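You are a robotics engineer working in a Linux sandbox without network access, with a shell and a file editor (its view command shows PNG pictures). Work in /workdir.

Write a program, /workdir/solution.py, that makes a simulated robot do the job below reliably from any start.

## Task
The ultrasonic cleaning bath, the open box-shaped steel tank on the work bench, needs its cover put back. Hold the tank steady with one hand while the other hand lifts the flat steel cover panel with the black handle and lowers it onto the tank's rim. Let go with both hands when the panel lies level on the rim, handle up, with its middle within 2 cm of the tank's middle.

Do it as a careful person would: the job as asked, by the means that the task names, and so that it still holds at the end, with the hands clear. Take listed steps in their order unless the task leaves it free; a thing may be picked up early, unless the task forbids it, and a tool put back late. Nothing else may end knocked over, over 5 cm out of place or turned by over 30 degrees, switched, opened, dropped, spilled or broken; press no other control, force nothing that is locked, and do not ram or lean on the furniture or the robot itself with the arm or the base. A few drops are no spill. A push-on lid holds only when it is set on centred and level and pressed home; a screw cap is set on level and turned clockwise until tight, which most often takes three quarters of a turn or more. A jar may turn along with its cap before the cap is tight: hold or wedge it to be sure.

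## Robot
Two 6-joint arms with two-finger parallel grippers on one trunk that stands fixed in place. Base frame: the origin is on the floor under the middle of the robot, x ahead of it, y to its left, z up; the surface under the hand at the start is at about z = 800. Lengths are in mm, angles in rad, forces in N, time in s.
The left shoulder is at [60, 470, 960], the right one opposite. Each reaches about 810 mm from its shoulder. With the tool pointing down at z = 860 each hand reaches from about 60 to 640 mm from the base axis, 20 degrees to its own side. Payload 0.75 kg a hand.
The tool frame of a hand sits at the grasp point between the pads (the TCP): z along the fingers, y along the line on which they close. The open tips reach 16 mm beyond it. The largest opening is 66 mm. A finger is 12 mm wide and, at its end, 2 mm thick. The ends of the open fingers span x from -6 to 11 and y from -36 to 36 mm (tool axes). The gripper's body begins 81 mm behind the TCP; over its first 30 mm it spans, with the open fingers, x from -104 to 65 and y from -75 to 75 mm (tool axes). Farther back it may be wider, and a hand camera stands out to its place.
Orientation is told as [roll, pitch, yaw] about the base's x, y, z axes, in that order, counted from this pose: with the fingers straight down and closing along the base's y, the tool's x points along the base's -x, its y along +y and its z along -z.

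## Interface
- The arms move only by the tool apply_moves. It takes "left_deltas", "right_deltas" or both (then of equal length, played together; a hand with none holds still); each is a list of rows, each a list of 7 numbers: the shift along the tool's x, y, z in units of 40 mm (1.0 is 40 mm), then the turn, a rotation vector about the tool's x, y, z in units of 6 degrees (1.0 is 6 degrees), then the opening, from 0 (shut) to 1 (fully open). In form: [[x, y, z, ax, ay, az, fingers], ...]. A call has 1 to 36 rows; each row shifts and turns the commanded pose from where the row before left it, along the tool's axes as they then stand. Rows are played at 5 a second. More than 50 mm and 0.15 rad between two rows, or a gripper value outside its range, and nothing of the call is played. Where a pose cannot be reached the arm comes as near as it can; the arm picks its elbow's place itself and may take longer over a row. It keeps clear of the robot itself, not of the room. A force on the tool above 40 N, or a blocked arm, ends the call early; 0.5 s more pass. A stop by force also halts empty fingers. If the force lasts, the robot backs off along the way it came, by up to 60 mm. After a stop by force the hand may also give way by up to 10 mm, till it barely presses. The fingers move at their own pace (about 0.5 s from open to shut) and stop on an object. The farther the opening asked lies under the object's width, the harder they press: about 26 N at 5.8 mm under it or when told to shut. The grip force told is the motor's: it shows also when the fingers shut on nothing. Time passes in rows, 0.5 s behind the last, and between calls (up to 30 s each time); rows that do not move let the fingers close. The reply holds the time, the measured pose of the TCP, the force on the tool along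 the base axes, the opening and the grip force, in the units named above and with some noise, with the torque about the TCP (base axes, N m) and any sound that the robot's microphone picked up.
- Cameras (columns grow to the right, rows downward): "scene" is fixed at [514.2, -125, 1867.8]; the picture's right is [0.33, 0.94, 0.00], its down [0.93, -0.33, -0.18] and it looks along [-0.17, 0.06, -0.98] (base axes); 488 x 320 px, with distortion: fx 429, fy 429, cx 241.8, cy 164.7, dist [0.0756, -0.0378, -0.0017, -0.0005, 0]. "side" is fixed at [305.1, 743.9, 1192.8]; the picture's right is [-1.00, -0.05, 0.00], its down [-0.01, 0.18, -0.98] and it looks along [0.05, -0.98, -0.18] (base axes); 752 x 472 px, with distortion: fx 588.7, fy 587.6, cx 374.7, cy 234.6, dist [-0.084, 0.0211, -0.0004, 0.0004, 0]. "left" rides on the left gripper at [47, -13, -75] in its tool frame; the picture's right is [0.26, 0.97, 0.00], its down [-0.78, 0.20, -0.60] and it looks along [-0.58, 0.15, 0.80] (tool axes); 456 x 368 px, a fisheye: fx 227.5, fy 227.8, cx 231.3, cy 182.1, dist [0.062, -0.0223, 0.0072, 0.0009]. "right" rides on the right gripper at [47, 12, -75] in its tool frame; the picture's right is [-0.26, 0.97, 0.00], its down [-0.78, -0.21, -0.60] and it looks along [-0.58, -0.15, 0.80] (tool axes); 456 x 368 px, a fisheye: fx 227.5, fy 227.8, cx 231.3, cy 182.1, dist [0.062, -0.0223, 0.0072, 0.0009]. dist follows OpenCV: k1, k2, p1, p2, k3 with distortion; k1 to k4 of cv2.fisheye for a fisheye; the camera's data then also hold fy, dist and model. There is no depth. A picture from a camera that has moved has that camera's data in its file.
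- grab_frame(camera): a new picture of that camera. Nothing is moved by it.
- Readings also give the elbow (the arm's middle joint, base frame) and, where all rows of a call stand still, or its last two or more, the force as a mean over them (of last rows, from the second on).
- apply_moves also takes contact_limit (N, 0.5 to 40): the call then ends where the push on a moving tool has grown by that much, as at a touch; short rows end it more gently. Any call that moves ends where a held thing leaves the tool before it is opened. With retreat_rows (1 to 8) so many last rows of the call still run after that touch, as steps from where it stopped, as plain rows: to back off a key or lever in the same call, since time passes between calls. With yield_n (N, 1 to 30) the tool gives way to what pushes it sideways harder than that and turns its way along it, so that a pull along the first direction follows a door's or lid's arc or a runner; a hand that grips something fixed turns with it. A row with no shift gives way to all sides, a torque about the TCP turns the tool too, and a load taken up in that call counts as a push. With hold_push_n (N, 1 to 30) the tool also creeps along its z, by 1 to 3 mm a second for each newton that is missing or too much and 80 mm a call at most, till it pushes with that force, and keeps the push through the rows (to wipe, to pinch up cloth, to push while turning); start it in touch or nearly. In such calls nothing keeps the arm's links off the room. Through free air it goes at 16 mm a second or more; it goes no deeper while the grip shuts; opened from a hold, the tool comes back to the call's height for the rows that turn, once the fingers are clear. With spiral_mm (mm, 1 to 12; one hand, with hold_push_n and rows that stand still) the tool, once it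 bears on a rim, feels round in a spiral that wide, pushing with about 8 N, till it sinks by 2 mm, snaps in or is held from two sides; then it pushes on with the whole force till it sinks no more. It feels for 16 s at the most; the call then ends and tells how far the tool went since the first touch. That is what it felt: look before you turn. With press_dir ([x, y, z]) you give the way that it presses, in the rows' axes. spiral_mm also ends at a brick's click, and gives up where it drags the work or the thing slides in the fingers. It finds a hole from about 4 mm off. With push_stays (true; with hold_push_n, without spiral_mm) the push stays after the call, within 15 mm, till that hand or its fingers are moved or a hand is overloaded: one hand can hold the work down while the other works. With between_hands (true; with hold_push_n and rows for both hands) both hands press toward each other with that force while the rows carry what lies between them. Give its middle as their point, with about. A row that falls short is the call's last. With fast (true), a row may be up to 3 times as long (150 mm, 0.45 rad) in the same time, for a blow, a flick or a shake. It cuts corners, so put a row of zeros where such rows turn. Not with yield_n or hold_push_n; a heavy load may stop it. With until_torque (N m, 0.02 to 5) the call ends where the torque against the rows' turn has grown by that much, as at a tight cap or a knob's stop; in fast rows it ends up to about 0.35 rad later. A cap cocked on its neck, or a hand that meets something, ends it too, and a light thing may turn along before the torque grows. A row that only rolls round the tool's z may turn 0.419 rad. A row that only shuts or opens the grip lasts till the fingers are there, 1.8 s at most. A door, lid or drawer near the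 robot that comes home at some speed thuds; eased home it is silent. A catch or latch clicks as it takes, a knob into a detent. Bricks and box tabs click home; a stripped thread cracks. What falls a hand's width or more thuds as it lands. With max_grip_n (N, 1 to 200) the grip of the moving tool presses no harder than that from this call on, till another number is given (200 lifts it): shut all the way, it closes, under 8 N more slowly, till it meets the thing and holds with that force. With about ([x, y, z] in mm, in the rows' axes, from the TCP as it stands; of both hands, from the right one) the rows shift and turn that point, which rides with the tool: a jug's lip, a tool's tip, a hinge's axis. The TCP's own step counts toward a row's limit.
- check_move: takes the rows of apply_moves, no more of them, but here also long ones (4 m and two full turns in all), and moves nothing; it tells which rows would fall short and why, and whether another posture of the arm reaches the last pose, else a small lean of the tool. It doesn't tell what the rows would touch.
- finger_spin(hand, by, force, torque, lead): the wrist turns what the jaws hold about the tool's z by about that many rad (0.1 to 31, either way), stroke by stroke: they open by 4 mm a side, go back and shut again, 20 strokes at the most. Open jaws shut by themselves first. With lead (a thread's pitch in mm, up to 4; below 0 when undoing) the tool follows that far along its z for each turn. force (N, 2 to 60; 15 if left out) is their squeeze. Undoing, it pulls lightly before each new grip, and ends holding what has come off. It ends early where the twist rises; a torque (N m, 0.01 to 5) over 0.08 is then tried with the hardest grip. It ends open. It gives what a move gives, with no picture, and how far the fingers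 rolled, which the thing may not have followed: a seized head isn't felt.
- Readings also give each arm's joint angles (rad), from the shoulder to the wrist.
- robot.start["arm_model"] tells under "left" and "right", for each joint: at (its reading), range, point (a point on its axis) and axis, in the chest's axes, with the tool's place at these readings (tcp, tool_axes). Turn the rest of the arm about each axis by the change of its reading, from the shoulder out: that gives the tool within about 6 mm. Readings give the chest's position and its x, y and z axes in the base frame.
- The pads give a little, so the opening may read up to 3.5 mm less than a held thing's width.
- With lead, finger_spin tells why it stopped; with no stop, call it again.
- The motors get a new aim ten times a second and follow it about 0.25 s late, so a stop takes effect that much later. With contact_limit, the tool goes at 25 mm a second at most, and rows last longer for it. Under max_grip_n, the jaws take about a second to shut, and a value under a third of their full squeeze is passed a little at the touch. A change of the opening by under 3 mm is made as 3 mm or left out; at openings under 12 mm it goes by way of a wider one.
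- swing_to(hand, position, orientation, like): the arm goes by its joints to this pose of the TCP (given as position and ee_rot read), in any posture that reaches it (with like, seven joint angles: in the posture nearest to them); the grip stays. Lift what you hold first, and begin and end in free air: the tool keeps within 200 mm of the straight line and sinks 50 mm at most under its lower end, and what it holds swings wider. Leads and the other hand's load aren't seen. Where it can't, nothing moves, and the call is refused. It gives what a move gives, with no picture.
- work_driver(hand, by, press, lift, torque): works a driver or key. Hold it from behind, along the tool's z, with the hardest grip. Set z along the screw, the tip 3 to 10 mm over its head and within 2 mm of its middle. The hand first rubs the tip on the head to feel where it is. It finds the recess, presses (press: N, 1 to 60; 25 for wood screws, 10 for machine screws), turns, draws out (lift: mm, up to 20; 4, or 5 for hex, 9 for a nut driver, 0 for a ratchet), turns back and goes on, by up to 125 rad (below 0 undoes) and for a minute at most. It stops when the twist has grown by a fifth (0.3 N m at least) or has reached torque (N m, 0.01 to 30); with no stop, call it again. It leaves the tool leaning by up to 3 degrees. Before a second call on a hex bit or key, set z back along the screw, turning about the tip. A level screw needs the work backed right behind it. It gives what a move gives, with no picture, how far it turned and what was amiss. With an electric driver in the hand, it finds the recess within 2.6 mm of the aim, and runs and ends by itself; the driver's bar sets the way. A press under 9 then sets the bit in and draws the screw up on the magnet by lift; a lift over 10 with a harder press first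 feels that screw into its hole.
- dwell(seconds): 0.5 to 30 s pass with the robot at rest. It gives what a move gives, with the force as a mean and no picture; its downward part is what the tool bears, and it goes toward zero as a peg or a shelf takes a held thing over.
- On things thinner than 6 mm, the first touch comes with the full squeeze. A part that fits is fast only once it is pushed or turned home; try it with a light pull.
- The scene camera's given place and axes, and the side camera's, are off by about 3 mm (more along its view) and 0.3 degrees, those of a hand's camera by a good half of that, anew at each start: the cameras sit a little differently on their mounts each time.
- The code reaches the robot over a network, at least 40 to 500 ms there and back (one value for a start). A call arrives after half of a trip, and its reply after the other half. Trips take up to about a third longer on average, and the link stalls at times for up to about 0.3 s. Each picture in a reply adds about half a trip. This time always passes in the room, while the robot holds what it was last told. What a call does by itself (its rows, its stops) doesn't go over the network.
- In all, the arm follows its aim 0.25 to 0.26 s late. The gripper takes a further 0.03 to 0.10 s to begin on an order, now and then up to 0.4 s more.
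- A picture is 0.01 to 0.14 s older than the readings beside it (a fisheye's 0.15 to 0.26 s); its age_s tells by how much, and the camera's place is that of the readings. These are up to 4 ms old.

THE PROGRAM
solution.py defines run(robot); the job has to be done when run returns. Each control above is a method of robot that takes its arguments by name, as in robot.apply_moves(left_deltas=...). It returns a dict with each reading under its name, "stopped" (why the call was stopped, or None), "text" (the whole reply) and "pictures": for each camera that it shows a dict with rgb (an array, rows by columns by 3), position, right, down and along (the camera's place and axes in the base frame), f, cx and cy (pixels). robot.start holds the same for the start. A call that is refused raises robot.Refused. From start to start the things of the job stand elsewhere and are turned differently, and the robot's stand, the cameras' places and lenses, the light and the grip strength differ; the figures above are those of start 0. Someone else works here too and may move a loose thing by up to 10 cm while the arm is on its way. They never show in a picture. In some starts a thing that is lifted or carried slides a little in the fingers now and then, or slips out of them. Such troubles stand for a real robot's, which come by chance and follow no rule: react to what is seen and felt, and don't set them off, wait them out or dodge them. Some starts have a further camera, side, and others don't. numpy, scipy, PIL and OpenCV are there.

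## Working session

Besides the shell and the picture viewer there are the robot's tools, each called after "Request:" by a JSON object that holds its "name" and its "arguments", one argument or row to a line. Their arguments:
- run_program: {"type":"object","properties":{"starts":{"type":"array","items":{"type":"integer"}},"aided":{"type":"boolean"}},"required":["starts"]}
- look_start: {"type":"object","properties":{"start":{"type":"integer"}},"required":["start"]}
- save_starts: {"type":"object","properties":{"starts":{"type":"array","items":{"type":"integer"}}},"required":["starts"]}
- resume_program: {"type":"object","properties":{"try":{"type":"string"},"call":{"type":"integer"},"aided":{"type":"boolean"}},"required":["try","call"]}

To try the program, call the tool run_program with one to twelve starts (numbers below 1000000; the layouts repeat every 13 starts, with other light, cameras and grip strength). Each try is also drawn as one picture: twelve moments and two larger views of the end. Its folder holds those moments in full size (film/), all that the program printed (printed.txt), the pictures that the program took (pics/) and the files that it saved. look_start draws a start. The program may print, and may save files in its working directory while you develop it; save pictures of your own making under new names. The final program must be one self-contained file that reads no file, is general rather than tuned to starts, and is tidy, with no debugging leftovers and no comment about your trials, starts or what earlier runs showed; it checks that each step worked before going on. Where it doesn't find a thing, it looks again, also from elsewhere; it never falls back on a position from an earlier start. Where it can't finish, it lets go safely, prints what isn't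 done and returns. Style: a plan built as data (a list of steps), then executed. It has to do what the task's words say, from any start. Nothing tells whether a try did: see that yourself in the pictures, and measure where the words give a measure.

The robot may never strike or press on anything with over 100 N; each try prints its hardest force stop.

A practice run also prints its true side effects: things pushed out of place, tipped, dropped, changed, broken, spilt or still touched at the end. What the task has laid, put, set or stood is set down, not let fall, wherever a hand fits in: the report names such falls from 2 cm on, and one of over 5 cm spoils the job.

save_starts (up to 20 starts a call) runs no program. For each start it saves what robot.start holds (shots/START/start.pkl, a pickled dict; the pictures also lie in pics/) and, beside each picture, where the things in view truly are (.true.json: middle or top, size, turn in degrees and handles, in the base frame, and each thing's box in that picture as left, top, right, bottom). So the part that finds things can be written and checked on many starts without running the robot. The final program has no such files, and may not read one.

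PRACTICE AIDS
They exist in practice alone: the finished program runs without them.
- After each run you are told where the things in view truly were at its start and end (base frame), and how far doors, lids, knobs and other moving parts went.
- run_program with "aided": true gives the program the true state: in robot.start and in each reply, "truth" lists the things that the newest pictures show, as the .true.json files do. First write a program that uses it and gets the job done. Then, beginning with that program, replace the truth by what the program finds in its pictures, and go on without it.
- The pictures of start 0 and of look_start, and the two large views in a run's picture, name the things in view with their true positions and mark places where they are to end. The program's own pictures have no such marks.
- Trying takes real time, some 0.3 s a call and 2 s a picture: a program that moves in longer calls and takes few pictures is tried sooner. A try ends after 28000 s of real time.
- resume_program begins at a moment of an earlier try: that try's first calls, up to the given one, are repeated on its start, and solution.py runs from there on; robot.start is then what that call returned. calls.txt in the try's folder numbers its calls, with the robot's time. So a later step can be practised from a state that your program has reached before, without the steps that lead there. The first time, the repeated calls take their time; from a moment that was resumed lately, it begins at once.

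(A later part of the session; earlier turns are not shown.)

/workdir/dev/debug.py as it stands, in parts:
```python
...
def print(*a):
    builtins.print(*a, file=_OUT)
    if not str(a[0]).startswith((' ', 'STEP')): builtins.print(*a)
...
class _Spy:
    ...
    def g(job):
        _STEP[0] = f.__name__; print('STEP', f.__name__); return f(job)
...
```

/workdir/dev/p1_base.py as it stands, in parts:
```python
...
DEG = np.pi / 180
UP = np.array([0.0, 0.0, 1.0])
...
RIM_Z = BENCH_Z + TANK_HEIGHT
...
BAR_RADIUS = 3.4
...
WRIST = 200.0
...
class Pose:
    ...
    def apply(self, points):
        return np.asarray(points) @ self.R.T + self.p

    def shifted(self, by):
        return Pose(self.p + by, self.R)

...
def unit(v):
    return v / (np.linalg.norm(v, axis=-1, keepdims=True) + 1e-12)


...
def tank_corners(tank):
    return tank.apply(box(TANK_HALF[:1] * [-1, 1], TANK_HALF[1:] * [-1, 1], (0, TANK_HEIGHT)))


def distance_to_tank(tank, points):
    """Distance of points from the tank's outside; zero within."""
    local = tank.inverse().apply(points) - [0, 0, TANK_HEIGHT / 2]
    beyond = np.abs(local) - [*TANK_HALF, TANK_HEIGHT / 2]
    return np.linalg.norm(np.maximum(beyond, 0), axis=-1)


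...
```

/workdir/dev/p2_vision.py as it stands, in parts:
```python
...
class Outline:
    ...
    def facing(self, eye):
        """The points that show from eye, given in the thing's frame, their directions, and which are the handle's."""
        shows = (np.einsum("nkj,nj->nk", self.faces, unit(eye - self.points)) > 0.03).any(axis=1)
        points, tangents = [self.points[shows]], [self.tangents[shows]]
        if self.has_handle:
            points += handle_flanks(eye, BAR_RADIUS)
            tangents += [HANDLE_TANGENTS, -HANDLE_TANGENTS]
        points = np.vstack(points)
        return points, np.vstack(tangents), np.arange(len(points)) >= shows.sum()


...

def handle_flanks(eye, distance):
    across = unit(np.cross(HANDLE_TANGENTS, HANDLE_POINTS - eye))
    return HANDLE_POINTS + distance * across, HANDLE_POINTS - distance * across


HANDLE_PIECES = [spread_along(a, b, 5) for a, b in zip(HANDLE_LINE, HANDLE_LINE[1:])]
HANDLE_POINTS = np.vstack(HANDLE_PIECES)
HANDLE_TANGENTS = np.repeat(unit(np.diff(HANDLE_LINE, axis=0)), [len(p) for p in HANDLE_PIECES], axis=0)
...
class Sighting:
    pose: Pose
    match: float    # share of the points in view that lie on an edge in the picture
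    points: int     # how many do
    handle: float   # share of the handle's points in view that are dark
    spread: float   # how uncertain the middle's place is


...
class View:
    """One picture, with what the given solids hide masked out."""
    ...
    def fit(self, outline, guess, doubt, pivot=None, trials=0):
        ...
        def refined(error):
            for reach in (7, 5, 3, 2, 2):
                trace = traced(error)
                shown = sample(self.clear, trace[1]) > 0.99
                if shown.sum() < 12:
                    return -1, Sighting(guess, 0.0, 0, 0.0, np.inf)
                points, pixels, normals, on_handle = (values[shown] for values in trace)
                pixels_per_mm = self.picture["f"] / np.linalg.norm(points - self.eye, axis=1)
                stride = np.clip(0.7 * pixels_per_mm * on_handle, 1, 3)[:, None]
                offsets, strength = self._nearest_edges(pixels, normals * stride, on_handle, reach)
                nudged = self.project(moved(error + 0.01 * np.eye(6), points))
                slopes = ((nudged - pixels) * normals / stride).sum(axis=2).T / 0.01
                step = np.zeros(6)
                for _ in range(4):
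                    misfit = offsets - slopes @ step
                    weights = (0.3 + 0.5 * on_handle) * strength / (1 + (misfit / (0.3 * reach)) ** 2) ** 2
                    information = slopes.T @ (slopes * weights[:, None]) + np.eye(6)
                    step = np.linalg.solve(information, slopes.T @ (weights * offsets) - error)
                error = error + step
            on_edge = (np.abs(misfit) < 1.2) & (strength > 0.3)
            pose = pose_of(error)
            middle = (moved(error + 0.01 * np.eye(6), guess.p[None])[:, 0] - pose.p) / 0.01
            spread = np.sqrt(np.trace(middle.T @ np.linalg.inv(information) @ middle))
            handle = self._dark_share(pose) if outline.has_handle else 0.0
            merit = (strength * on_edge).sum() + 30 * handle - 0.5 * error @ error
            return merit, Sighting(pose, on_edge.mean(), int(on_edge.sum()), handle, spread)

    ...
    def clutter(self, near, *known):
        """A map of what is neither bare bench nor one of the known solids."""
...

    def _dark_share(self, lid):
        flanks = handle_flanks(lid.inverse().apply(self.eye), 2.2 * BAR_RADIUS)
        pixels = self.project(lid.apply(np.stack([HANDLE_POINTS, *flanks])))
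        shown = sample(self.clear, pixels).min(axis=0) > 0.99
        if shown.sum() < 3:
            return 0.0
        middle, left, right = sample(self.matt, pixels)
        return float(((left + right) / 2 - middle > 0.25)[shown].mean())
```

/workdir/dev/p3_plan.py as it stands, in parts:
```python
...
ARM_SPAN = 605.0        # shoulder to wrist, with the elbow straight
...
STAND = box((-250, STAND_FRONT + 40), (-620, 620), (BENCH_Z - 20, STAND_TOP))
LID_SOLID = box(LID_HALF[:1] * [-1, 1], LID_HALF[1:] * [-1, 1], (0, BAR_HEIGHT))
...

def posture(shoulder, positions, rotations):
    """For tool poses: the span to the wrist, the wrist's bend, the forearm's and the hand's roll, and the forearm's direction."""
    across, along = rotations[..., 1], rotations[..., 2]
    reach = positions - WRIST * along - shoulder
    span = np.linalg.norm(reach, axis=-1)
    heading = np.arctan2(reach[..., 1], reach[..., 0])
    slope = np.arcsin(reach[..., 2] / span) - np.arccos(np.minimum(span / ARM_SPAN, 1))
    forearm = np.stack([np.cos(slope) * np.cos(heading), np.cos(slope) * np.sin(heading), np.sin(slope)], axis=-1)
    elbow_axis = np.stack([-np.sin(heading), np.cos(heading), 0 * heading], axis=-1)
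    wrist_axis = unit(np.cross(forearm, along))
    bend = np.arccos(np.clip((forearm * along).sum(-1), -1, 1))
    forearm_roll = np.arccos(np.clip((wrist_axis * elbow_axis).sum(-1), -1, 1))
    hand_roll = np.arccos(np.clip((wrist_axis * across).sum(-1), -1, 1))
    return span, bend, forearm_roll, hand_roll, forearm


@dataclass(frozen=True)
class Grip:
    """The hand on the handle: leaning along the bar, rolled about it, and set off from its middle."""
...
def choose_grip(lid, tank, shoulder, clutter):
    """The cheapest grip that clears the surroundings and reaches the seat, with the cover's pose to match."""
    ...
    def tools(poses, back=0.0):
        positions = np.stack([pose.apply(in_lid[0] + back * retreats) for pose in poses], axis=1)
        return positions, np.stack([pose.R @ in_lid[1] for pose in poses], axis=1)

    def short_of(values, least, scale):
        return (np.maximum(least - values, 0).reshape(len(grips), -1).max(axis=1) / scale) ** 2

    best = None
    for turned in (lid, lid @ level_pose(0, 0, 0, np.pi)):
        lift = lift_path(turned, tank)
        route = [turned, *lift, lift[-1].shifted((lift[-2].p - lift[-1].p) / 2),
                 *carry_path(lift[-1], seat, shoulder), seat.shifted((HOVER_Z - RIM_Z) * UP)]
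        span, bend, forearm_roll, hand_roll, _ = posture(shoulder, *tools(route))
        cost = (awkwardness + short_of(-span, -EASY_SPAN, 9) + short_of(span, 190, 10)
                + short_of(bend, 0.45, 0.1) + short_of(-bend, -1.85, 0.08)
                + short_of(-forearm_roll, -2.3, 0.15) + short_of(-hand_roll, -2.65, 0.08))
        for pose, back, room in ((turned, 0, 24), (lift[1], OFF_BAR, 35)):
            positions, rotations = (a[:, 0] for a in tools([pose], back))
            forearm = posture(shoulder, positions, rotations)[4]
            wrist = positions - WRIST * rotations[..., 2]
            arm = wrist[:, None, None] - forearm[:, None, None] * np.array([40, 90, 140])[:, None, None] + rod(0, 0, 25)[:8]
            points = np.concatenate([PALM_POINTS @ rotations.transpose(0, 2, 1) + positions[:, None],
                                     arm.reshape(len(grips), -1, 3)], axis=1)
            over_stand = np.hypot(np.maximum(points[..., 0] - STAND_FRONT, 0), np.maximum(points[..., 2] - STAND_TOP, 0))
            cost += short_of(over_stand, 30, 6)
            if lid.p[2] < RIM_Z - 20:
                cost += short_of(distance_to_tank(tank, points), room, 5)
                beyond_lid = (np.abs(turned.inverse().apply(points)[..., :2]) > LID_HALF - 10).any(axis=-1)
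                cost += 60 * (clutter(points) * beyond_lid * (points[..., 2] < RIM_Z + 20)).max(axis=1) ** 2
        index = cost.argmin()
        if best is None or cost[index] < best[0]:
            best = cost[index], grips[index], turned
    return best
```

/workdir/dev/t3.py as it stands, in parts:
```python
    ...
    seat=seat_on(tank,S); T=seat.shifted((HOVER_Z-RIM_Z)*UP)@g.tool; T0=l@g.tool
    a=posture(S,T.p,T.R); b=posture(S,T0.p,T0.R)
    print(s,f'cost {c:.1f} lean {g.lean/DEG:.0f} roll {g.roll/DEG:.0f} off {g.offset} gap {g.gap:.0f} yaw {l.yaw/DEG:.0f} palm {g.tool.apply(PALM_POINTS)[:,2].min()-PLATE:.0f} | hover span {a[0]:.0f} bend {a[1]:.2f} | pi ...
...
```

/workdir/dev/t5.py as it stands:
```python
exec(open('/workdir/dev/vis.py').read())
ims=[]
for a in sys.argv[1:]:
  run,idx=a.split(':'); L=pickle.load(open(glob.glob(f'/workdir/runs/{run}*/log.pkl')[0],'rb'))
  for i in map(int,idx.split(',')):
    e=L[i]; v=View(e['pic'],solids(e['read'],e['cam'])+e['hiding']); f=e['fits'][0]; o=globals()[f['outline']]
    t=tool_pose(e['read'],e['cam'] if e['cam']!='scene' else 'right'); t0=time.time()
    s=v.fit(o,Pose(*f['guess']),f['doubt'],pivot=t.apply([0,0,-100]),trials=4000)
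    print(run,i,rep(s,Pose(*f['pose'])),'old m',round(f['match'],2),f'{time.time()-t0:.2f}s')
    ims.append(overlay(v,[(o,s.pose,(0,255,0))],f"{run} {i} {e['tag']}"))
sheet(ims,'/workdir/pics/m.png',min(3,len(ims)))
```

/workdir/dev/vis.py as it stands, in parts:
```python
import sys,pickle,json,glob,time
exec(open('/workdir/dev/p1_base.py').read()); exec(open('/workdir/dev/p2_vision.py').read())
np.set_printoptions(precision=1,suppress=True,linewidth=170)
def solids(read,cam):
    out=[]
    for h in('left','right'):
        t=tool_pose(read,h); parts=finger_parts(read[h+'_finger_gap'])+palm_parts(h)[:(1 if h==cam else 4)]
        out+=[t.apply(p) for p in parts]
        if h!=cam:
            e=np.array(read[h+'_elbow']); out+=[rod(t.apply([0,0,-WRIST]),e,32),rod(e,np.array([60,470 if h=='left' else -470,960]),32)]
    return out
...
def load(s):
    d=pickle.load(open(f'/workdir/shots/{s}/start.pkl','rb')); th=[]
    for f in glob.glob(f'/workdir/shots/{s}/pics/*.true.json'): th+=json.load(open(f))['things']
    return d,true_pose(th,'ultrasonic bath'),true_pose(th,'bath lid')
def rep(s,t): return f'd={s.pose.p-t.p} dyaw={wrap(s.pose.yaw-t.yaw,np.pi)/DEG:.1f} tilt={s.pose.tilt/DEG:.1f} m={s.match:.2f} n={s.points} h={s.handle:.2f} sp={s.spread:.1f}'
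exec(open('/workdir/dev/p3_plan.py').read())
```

View /workdir/pics/m.png

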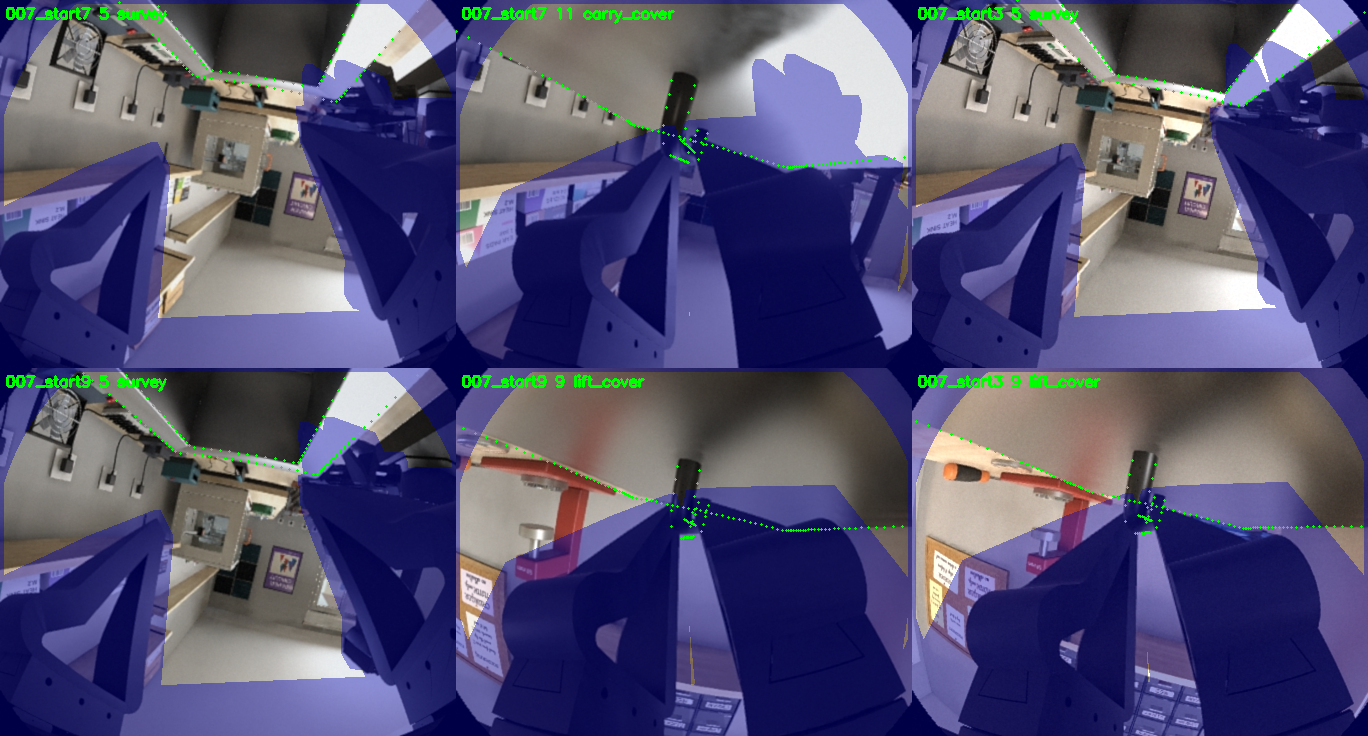

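View /workdir/pics/m2.png

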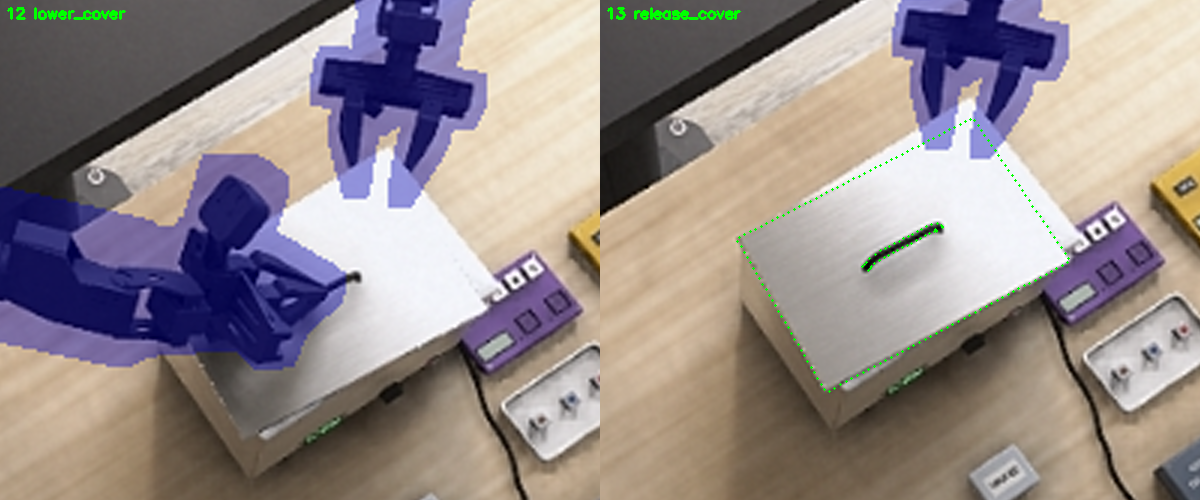

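```bash
cd /workdir; python - <<'E'
s=open('dev/p3_plan.py').read()
a=s.index("def posture"); b=s.index("@dataclass(frozen=True)\nclass Grip")
s=s[:a]+'''def roll_along(start, end, axis):
    """The angle from start to end about axis, kept continuous back from the last pose of a route."""
    angles = np.arctan2((np.cross(start, end) * axis).sum(-1), (start * end).sum(-1))
    return np.unwrap(angles[..., ::-1])[..., ::-1]


def posture(shoulder, positions, rotations):
    """Along routes of tool poses: the span to the wrist, the wrist's bend, the forearm's and
    the hand's roll, and the forearm's direction."""
    across, along = rotations[..., 1], rotations[..., 2]
    reach = positions - WRIST * along - shoulder
    span = np.linalg.norm(reach, axis=-1)
    heading = np.arctan2(reach[..., 1], reach[..., 0])
    slope = np.arcsin(reach[..., 2] / span) - np.arccos(np.minimum(span / ARM_SPAN, 1))
    forearm = np.stack([np.cos(slope) * np.cos(heading), np.cos(slope) * np.sin(heading), np.sin(slope)], axis=-1)
    elbow_axis = np.stack([-np.sin(heading), np.cos(heading), 0 * heading], axis=-1)
    wrist_axis = unit(np.cross(forearm, along))
    bend = np.arccos(np.clip((forearm * along).sum(-1), -1, 1))
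    return span, bend, roll_along(elbow_axis, wrist_axis, forearm), roll_along(wrist_axis, across, along), forearm


'''+s[b:]
s=s.replace("route = [turned, *lift, lift[-1].shifted((lift[-2].p - lift[-1].p) / 2),","route = [turned.shifted(-10 * UP), *lift[:2], lift[2].shifted((lift[1].p - lift[2].p) / 2), lift[2],")
s=s.replace("short_of(-forearm_roll, -2.3, 0.15) + short_of(-hand_roll, -2.65, 0.08)","short_of(-abs(forearm_roll), -2.5, 0.06) + short_of(-abs(hand_roll), -2.6, 0.05)")
s=s.replace('''            positions, rotations = (a[:, 0] for a in tools([pose], back))
            forearm = posture(shoulder, positions, rotations)[4]
''','''            positions, rotations = tools([pose], back)
            forearm = posture(shoulder, positions, rotations)[4][:, 0]
            positions, rotations = positions[:, 0], rotations[:, 0]
''')
open('dev/p3_plan.py','w').write(s)
s=open('dev/t3.py').read()
s=s.replace("a=posture(S,T.p,T.R); b=posture(S,T0.p,T0.R)","a=[x[0] for x in posture(S,T.p[None],T.R[None])]; b=[x[0] for x in posture(S,T0.p[None],T0.R[None])]")
open('dev/t3.py','w').write(s)
s=open('dev/p2_vision.py').read()
a=s.index("\n    def _dark_share")
s=s[:a]
s=s.replace("handle = self._dark_share(pose) if outline.has_handle else 0.0","handle = on_edge[on_handle].sum() / max(on_handle.sum(), 4)")
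s=s.replace("handle: float   # share of the handle's points in view that are dark","handle: float   # the same share among the handle's points")
s=s.replace('''def handle_flanks(eye, distance):
    across = unit(np.cross(HANDLE_TANGENTS, HANDLE_POINTS - eye))
    return HANDLE_POINTS + distance * across, HANDLE_POINTS - distance * across


''','')
s=s.replace("            points += handle_flanks(eye, BAR_RADIUS)\n","            across = BAR_RADIUS * unit(np.cross(HANDLE_TANGENTS, HANDLE_POINTS - eye))\n            points += [HANDLE_POINTS + across, HANDLE_POINTS - across]\n")
open('dev/p2_vision.py','w').write(s)
E
python dev/t3.py $(seq 0 13) 19; cat dev/t1.py; python dev/t5.py 007_start7:6,7,8,9,10,11 007_start3:6,7,8,9 007_start9:6,7,8,9
```

```text
0 cost 26.3 lean 13 roll -48 off -18 gap 25 yaw 88 palm 19 | hover span 598 bend 1.19 | pick span 186 bend 0.57 q4 -2.58 q6 1.55 tankclr 209  0.3s
1 cost 2.7 lean 52 roll -21 off -6 gap 37 yaw 7 palm 21 | hover span 566 bend 0.72 | pick span 432 bend 0.80 q4 -1.42 q6 1.69 tankclr 29  0.3s
2 cost 1.1 lean 40 roll -18 off 0 gap 37 yaw -8 palm 41 | hover span 565 bend 0.92 | pick span 411 bend 0.85 q4 -1.06 q6 1.55 tankclr 57  0.3s
3 cost 10.8 lean 58 roll -24 off -18 gap 36 yaw -3 palm 10 | hover span 579 bend 0.66 | pick span 461 bend 1.20 q4 -1.21 q6 1.78 tankclr 21  0.3s
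4 cost 2.3 lean 43 roll -36 off 0 gap 24 yaw -8 palm 17 | hover span 562 bend 0.62 | pick span 428 bend 1.24 q4 -0.99 q6 1.52 tankclr 43  0.3s
5 cost 1.1 lean 40 roll -18 off 0 gap 37 yaw -5 palm 41 | hover span 565 bend 0.92 | pick span 343 bend 0.95 q4 -1.00 q6 1.83 tankclr 65  0.3s
6 cost 21.7 lean 13 roll -48 off -18 gap 25 yaw 91 palm 19 | hover span 598 bend 1.19 | pick span 204 bend 0.56 q4 -2.49 q6 1.49 tankclr 184  0.3s
7 cost 7.6 lean 55 roll -30 off -18 gap 30 yaw -11 palm 12 | hover span 570 bend 0.65 | pick span 446 bend 1.24 q4 -1.16 q6 1.71 tankclr 26  0.3s
8 cost 1.1 lean 40 roll -18 off 0 gap 37 yaw 8 palm 41 | hover span 565 bend 0.92 | pick span 357 bend 0.77 q4 -1.17 q6 1.66 tankclr 32  0.3s
9 cost 11.1 lean 58 roll -27 off -18 gap 33 yaw 6 palm 10 | hover span 575 bend 0.61 | pick span 463 bend 1.01 q4 -1.40 q6 1.67 tankclr 18  0.3s
10 cost 4.9 lean 46 roll -39 off -12 gap 24 yaw 13 palm 9 | hover span 572 bend 0.59 | pick span 394 bend 1.05 q4 -1.30 q6 1.52 tankclr 44  0.3s
11 cost 7.7 lean 49 roll -36 off -18 gap 25 yaw 15 palm 11 | hover span 576 bend 0.59 | pick span 456 bend 0.94 q4 -1.36 q6 1.39 tankclr 30  0.3s
12 cost 9.0 lean 55 roll -12 off -6 gap 48 yaw -71 palm 17 | hover span 574 bend 0.83 | pick span 431 bend 1.53 q4 -0.68 q6 2.34 tankclr 57  0.3s
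13 cost 26.3 lean 13 roll -48 off -18 gap 25 yaw 88 palm 19 | hover span 598 bend 1.19 | pick span 186 bend 0.57 q4 -2.58 q6 1.55 tankclr 209  0.3s
19 cost 21.7 lean 13 roll -48 off -18 gap 25 yaw 91 palm 19 | hover span 598 bend 1.19 | pick span 204 bend 0.56 q4 -2.49 q6 1.49 tankclr 184  0.3s
exec(open('/workdir/dev/vis.py').read())
ims=[]
for s in map(int,sys.argv[1:]):
    d,tank,lid=load(s); t0=time.time()
    so=solids(d,'scene'); v=View(d['pictures']['scene'],so)
    D=[6,6,3,.005,.005,.05]
    c=sorted([v.fit(RIM,g,D) for g in v.search(RIM,800,(250,650,-250,400))],key=lambda a:-a.points)
    v2=View(d['pictures']['scene'],so+[tank_corners(c[0].pose)])
    l=sorted([v2.fit(LID,g,D) for g in v2.search(LID,800,(230,700,-550,300))],key=lambda a:-a.points-30*a.handle)
    print(s,'T',rep(c[0],tank),'| L',rep(l[0],lid),f'{time.time()-t0:.1f}s', [(a.points,round(a.match,2),round(a.handle,1)) for a in l[1:] if np.linalg.norm(a.pose.p-l[0].pose.p)>10][:1])
    ims.append(overlay(v,[(RIM,c[0].pose,(255,0,0)),(LID,l[0].pose,(255,0,255))],str(s)))
sheet(ims,'/workdir/pics/m.png')
007_start7 6 d=[0. 0. 0.] dyaw=0.0 tilt=4.6 m=0.91 n=88 h=0.76 sp=2.1 old m 0.91 0.12s
007_start7 7 d=[0. 0. 0.] dyaw=0.0 tilt=4.4 m=0.81 n=72 h=0.71 sp=2.5 old m 0.81 0.07s
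007_start7 8 d=[0. 0. 0.] dyaw=0.0 tilt=4.1 m=0.82 n=71 h=0.71 sp=2.7 old m 0.82 0.07s
007_start7 9 d=[-1.6  0.2  2. ] dyaw=-0.3 tilt=3.9 m=0.98 n=41 h=1.00 sp=3.9 old m 0.87 0.11s
007_start7 10 d=[-1.1 -0.2  1.6] dyaw=-0.3 tilt=0.6 m=0.93 n=40 h=0.83 sp=4.0 old m 0.84 0.10s
007_start7 11 d=[0. 0. 0.] dyaw=0.0 tilt=0.8 m=0.76 n=32 h=1.00 sp=4.1 old m 0.76 0.09s
007_start3 6 d=[0. 0. 0.] dyaw=0.0 tilt=2.1 m=0.98 n=82 h=0.91 sp=2.2 old m 0.98 0.11s
007_start3 7 d=[0. 0. 0.] dyaw=0.0 tilt=1.8 m=0.83 n=80 h=0.74 sp=1.6 old m 0.83 0.07s
007_start3 8 d=[0. 0. 0.] dyaw=0.0 tilt=1.6 m=0.84 n=74 h=0.71 sp=2.5 old m 0.84 0.07s
007_start3 9 d=[0. 0. 0.] dyaw=0.0 tilt=2.8 m=0.93 n=43 h=1.00 sp=3.9 old m 0.93 0.13s
007_start9 6 d=[0. 0. 0.] dyaw=0.0 tilt=1.3 m=0.96 n=71 h=0.86 sp=3.0 old m 0.96 0.11s
007_start9 7 d=[0. 0. 0.] dyaw=0.0 tilt=1.7 m=0.75 n=72 h=0.62 sp=1.8 old m 0.75 0.07s
007_start9 8 d=[0. 0. 0.] dyaw=0.0 tilt=1.8 m=0.78 n=69 h=0.74 sp=2.5 old m 0.78 0.08s
007_start9 9 d=[0. 0. 0.] dyaw=0.0 tilt=0.9 m=0.84 n=36 h=1.00 sp=3.8 old m 0.84 0.11s
```

```bash
cd /workdir; cat > /tmp/b.py <<'E'
exec(open('/workdir/dev/vis.py').read())
src=open('/workdir/dev/p3_plan.py').read().replace("        index = cost.argmin()\n","""        index = cost.argmin()
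        for i in np.argsort(cost)[:3]: g=grips[i]; print(f'  yaw {turned.yaw/DEG:.0f} cost {cost[i]:.1f} lean {g.lean/DEG:.0f} roll {g.roll/DEG:.0f} off {g.offset} span {span[i].min():.0f}-{span[i].max():.0f} bend {bend[i].min():.2f}-{bend[i].max():.2f} q4 {abs(forearm_roll[i]).max():.2f} q6 {abs(hand_roll[i]).max():.2f} tank {distance_to_tank(tank, points)[i].min():.0f} clutter {(clutter(points) * beyond_lid * (points[..., 2] < RIM_Z + 20))[i].max():.2f}')
""").replace("-abs(hand_roll), -2.6,","-abs(hand_roll), -2.75,")
exec(src)
S=np.array([60,-470,960.])
for s in (0,6,12):
    d,tank,lid=load(s); print(s)
    v=View(d['pictures']['scene'],solids(d,'scene')+[tank_corners(tank),STAND,lid.apply(LID_SOLID)])
    choose_grip(lid,tank,S,v.clutter(lid))
E
python /tmp/b.py
```

```text
0
  yaw 88 cost 26.3 lean 13 roll -48 off -18 span 186-598 bend 0.35-1.19 q4 2.62 q6 1.60 tank 216 clutter 0.00
  yaw 88 cost 27.4 lean 13 roll -48 off -12 span 190-603 bend 0.36-1.25 q4 2.59 q6 1.58 tank 210 clutter 0.00
  yaw 88 cost 29.7 lean 10 roll -48 off -18 span 192-607 bend 0.40-1.36 q4 2.46 q6 1.49 tank 208 clutter 0.00
  yaw -92 cost 26.9 lean 55 roll 0 off -12 span 445-587 bend 0.42-2.17 q4 0.99 q6 2.66 tank 67 clutter 0.00
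  yaw -92 cost 27.0 lean 55 roll -3 off -12 span 449-582 bend 0.42-2.19 q4 0.99 q6 2.60 tank 67 clutter 0.00
  yaw -92 cost 27.1 lean 55 roll -3 off -6 span 452-586 bend 0.43-2.18 q4 0.99 q6 2.61 tank 72 clutter 0.00
6
  yaw -89 cost 31.5 lean 55 roll 0 off -12 span 453-587 bend 0.43-2.21 q4 0.99 q6 2.64 tank 40 clutter 0.00
  yaw -89 cost 31.6 lean 55 roll 3 off -12 span 449-591 bend 0.43-2.19 q4 0.99 q6 2.69 tank 42 clutter 0.00
  yaw -89 cost 31.7 lean 55 roll -3 off -6 span 460-586 bend 0.44-2.22 q4 0.98 q6 2.59 tank 42 clutter 0.00
  yaw 91 cost 21.7 lean 13 roll -48 off -18 span 204-598 bend 0.38-1.19 q4 2.53 q6 1.54 tank 193 clutter 0.00
  yaw 91 cost 24.9 lean 13 roll -48 off -12 span 208-603 bend 0.39-1.25 q4 2.49 q6 1.53 tank 188 clutter 0.00
  yaw 91 cost 25.2 lean 16 roll -48 off -12 span 203-595 bend 0.33-1.12 q4 2.66 q6 1.64 tank 196 clutter 0.00
12
  yaw -71 cost 9.0 lean 55 roll -12 off -6 span 431-574 bend 0.41-2.02 q4 1.01 q6 2.35 tank 60 clutter 0.00
  yaw -71 cost 9.0 lean 55 roll -9 off -12 span 429-574 bend 0.41-2.01 q4 1.00 q6 2.41 tank 59 clutter 0.00
  yaw -71 cost 9.1 lean 55 roll -9 off -6 span 425-578 bend 0.42-2.00 q4 1.00 q6 2.41 tank 64 clutter 0.00
  yaw 109 cost 60.5 lean 28 roll -12 off -18 span 307-630 bend 0.72-1.53 q4 0.84 q6 2.46 tank 252 clutter 0.04
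  yaw 109 cost 62.6 lean 19 roll -27 off -18 span 253-623 bend 0.39-1.51 q4 1.29 q6 2.93 tank 248 clutter 0.03
  yaw 109 cost 62.9 lean 31 roll -9 off -12 span 317-632 bend 0.80-1.52 q4 0.84 q6 2.43 tank 251 clutter 0.08
```

```bash
cd /workdir; grep -h "survey .* sp5" runs/007_start*/trace.txt | cut -c1-150; grep -h "fit . left" runs/007_start*/trace.txt | cut -c1-120;  grep -h "hold_tank .* n8 p" runs/007_start*/trace.txt | cut -c60-150
```

```text
  survey     r t30 n10 p[ 429.3   77.8 1062.8] lag[ 1.8  0.4 -0.6] [ 0.3  0.  -0. ] F[-14.6 -21.8  -7.9] sp549 g66.0/0.1 L42.0/7.5 
  survey     r t36 n10 p[ 432.9  111.9 1064.5] lag[-0.9  3.2 -1.2] [ 0.   0.1 -0. ] F[-15.7 -20.1  -5.8] sp565 g65.9/0.0 L42.5/7.5 
  survey     r t29 n10 p[ 473.8   59.4 1064. ] lag[-0.6  2.6 -0.9] [ 0.1 -0.1  0.3] F[-19.1 -18.9  -7.2] sp554 g66.1/0.1 L42.3/5.4 
  survey     r t33 n10 p[ 428.3  106.2 1064.4] lag[-1.9  3.5 -1.1] [-0.1  0.2  0.1] F[-14.8 -17.5  -4.8] sp557 g65.9/0.0 L35.6/5.2 
    fit 1 left TANK p[476.7 125.4 815.6] y95.4 up[-1.2  2. ] d[28.5 26.5 15.6] m0.90 n93 h0.00 sp1.6
    fit 2 left TANK p[475.4 124.8 810.9] y95.3 up[-0.6  1.7] d[-1.3 -0.6 -4.8] m0.84 n71 h0.00 sp1.5
    fit 1 left TANK p[422.5 125.4 795.6] y86.7 up[2.3 0.7] d[-25.2 -28.9  -4.4] m0.87 n82 h0.00 sp2.3
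    fit 2 left TANK p[424.5 127.1 795.1] y87.0 up[2.3 0.8] d[ 2.   1.7 -0.5] m0.86 n76 h0.00 sp1.5
    fit 1 left TANK p[500.1  98.2 804.9] y90.2 up[-0.9  0.3] d[ 9.4 -1.7  4.9] m0.86 n84 h0.00 sp1.8
    fit 2 left TANK p[499.9  98.9 802.8] y90.2 up[-0.5  0.4] d[-0.2  0.7 -2.2] m0.81 n70 h0.00 sp1.7
    fit 1 left TANK p[457.9 166.5 798.5] y93.2 up[0.3 0.3] d[16.4 17.6 -1.5] m0.82 n78 h0.00 sp2.3
    fit 2 left TANK p[459.2 163.1 798.9] y92.7 up[0.3 0.5] d[ 1.3 -3.4  0.4] m0.78 n69 h0.00 sp1.8
.3] [-0.6 -0.6  0.1] F[-9.7  5.3  9.3] sp190 g42.8/5.6 L42.8/5.6 
.8] [-0.3 -0.8 -0.6] F[-6.3  8.8  0.9] sp173 g42.5/7.3 L42.5/7.3 
.9] [-0.8 -0.6  0.3] F[-12.3   6.5   5.1] sp236 g42.3/5.3 L42.3/5.3 
 [-0.5 -0.7  0.4] F[-6.3  0.5  6.3] sp170 g35.6/5.1 L35.6/5.1 
```

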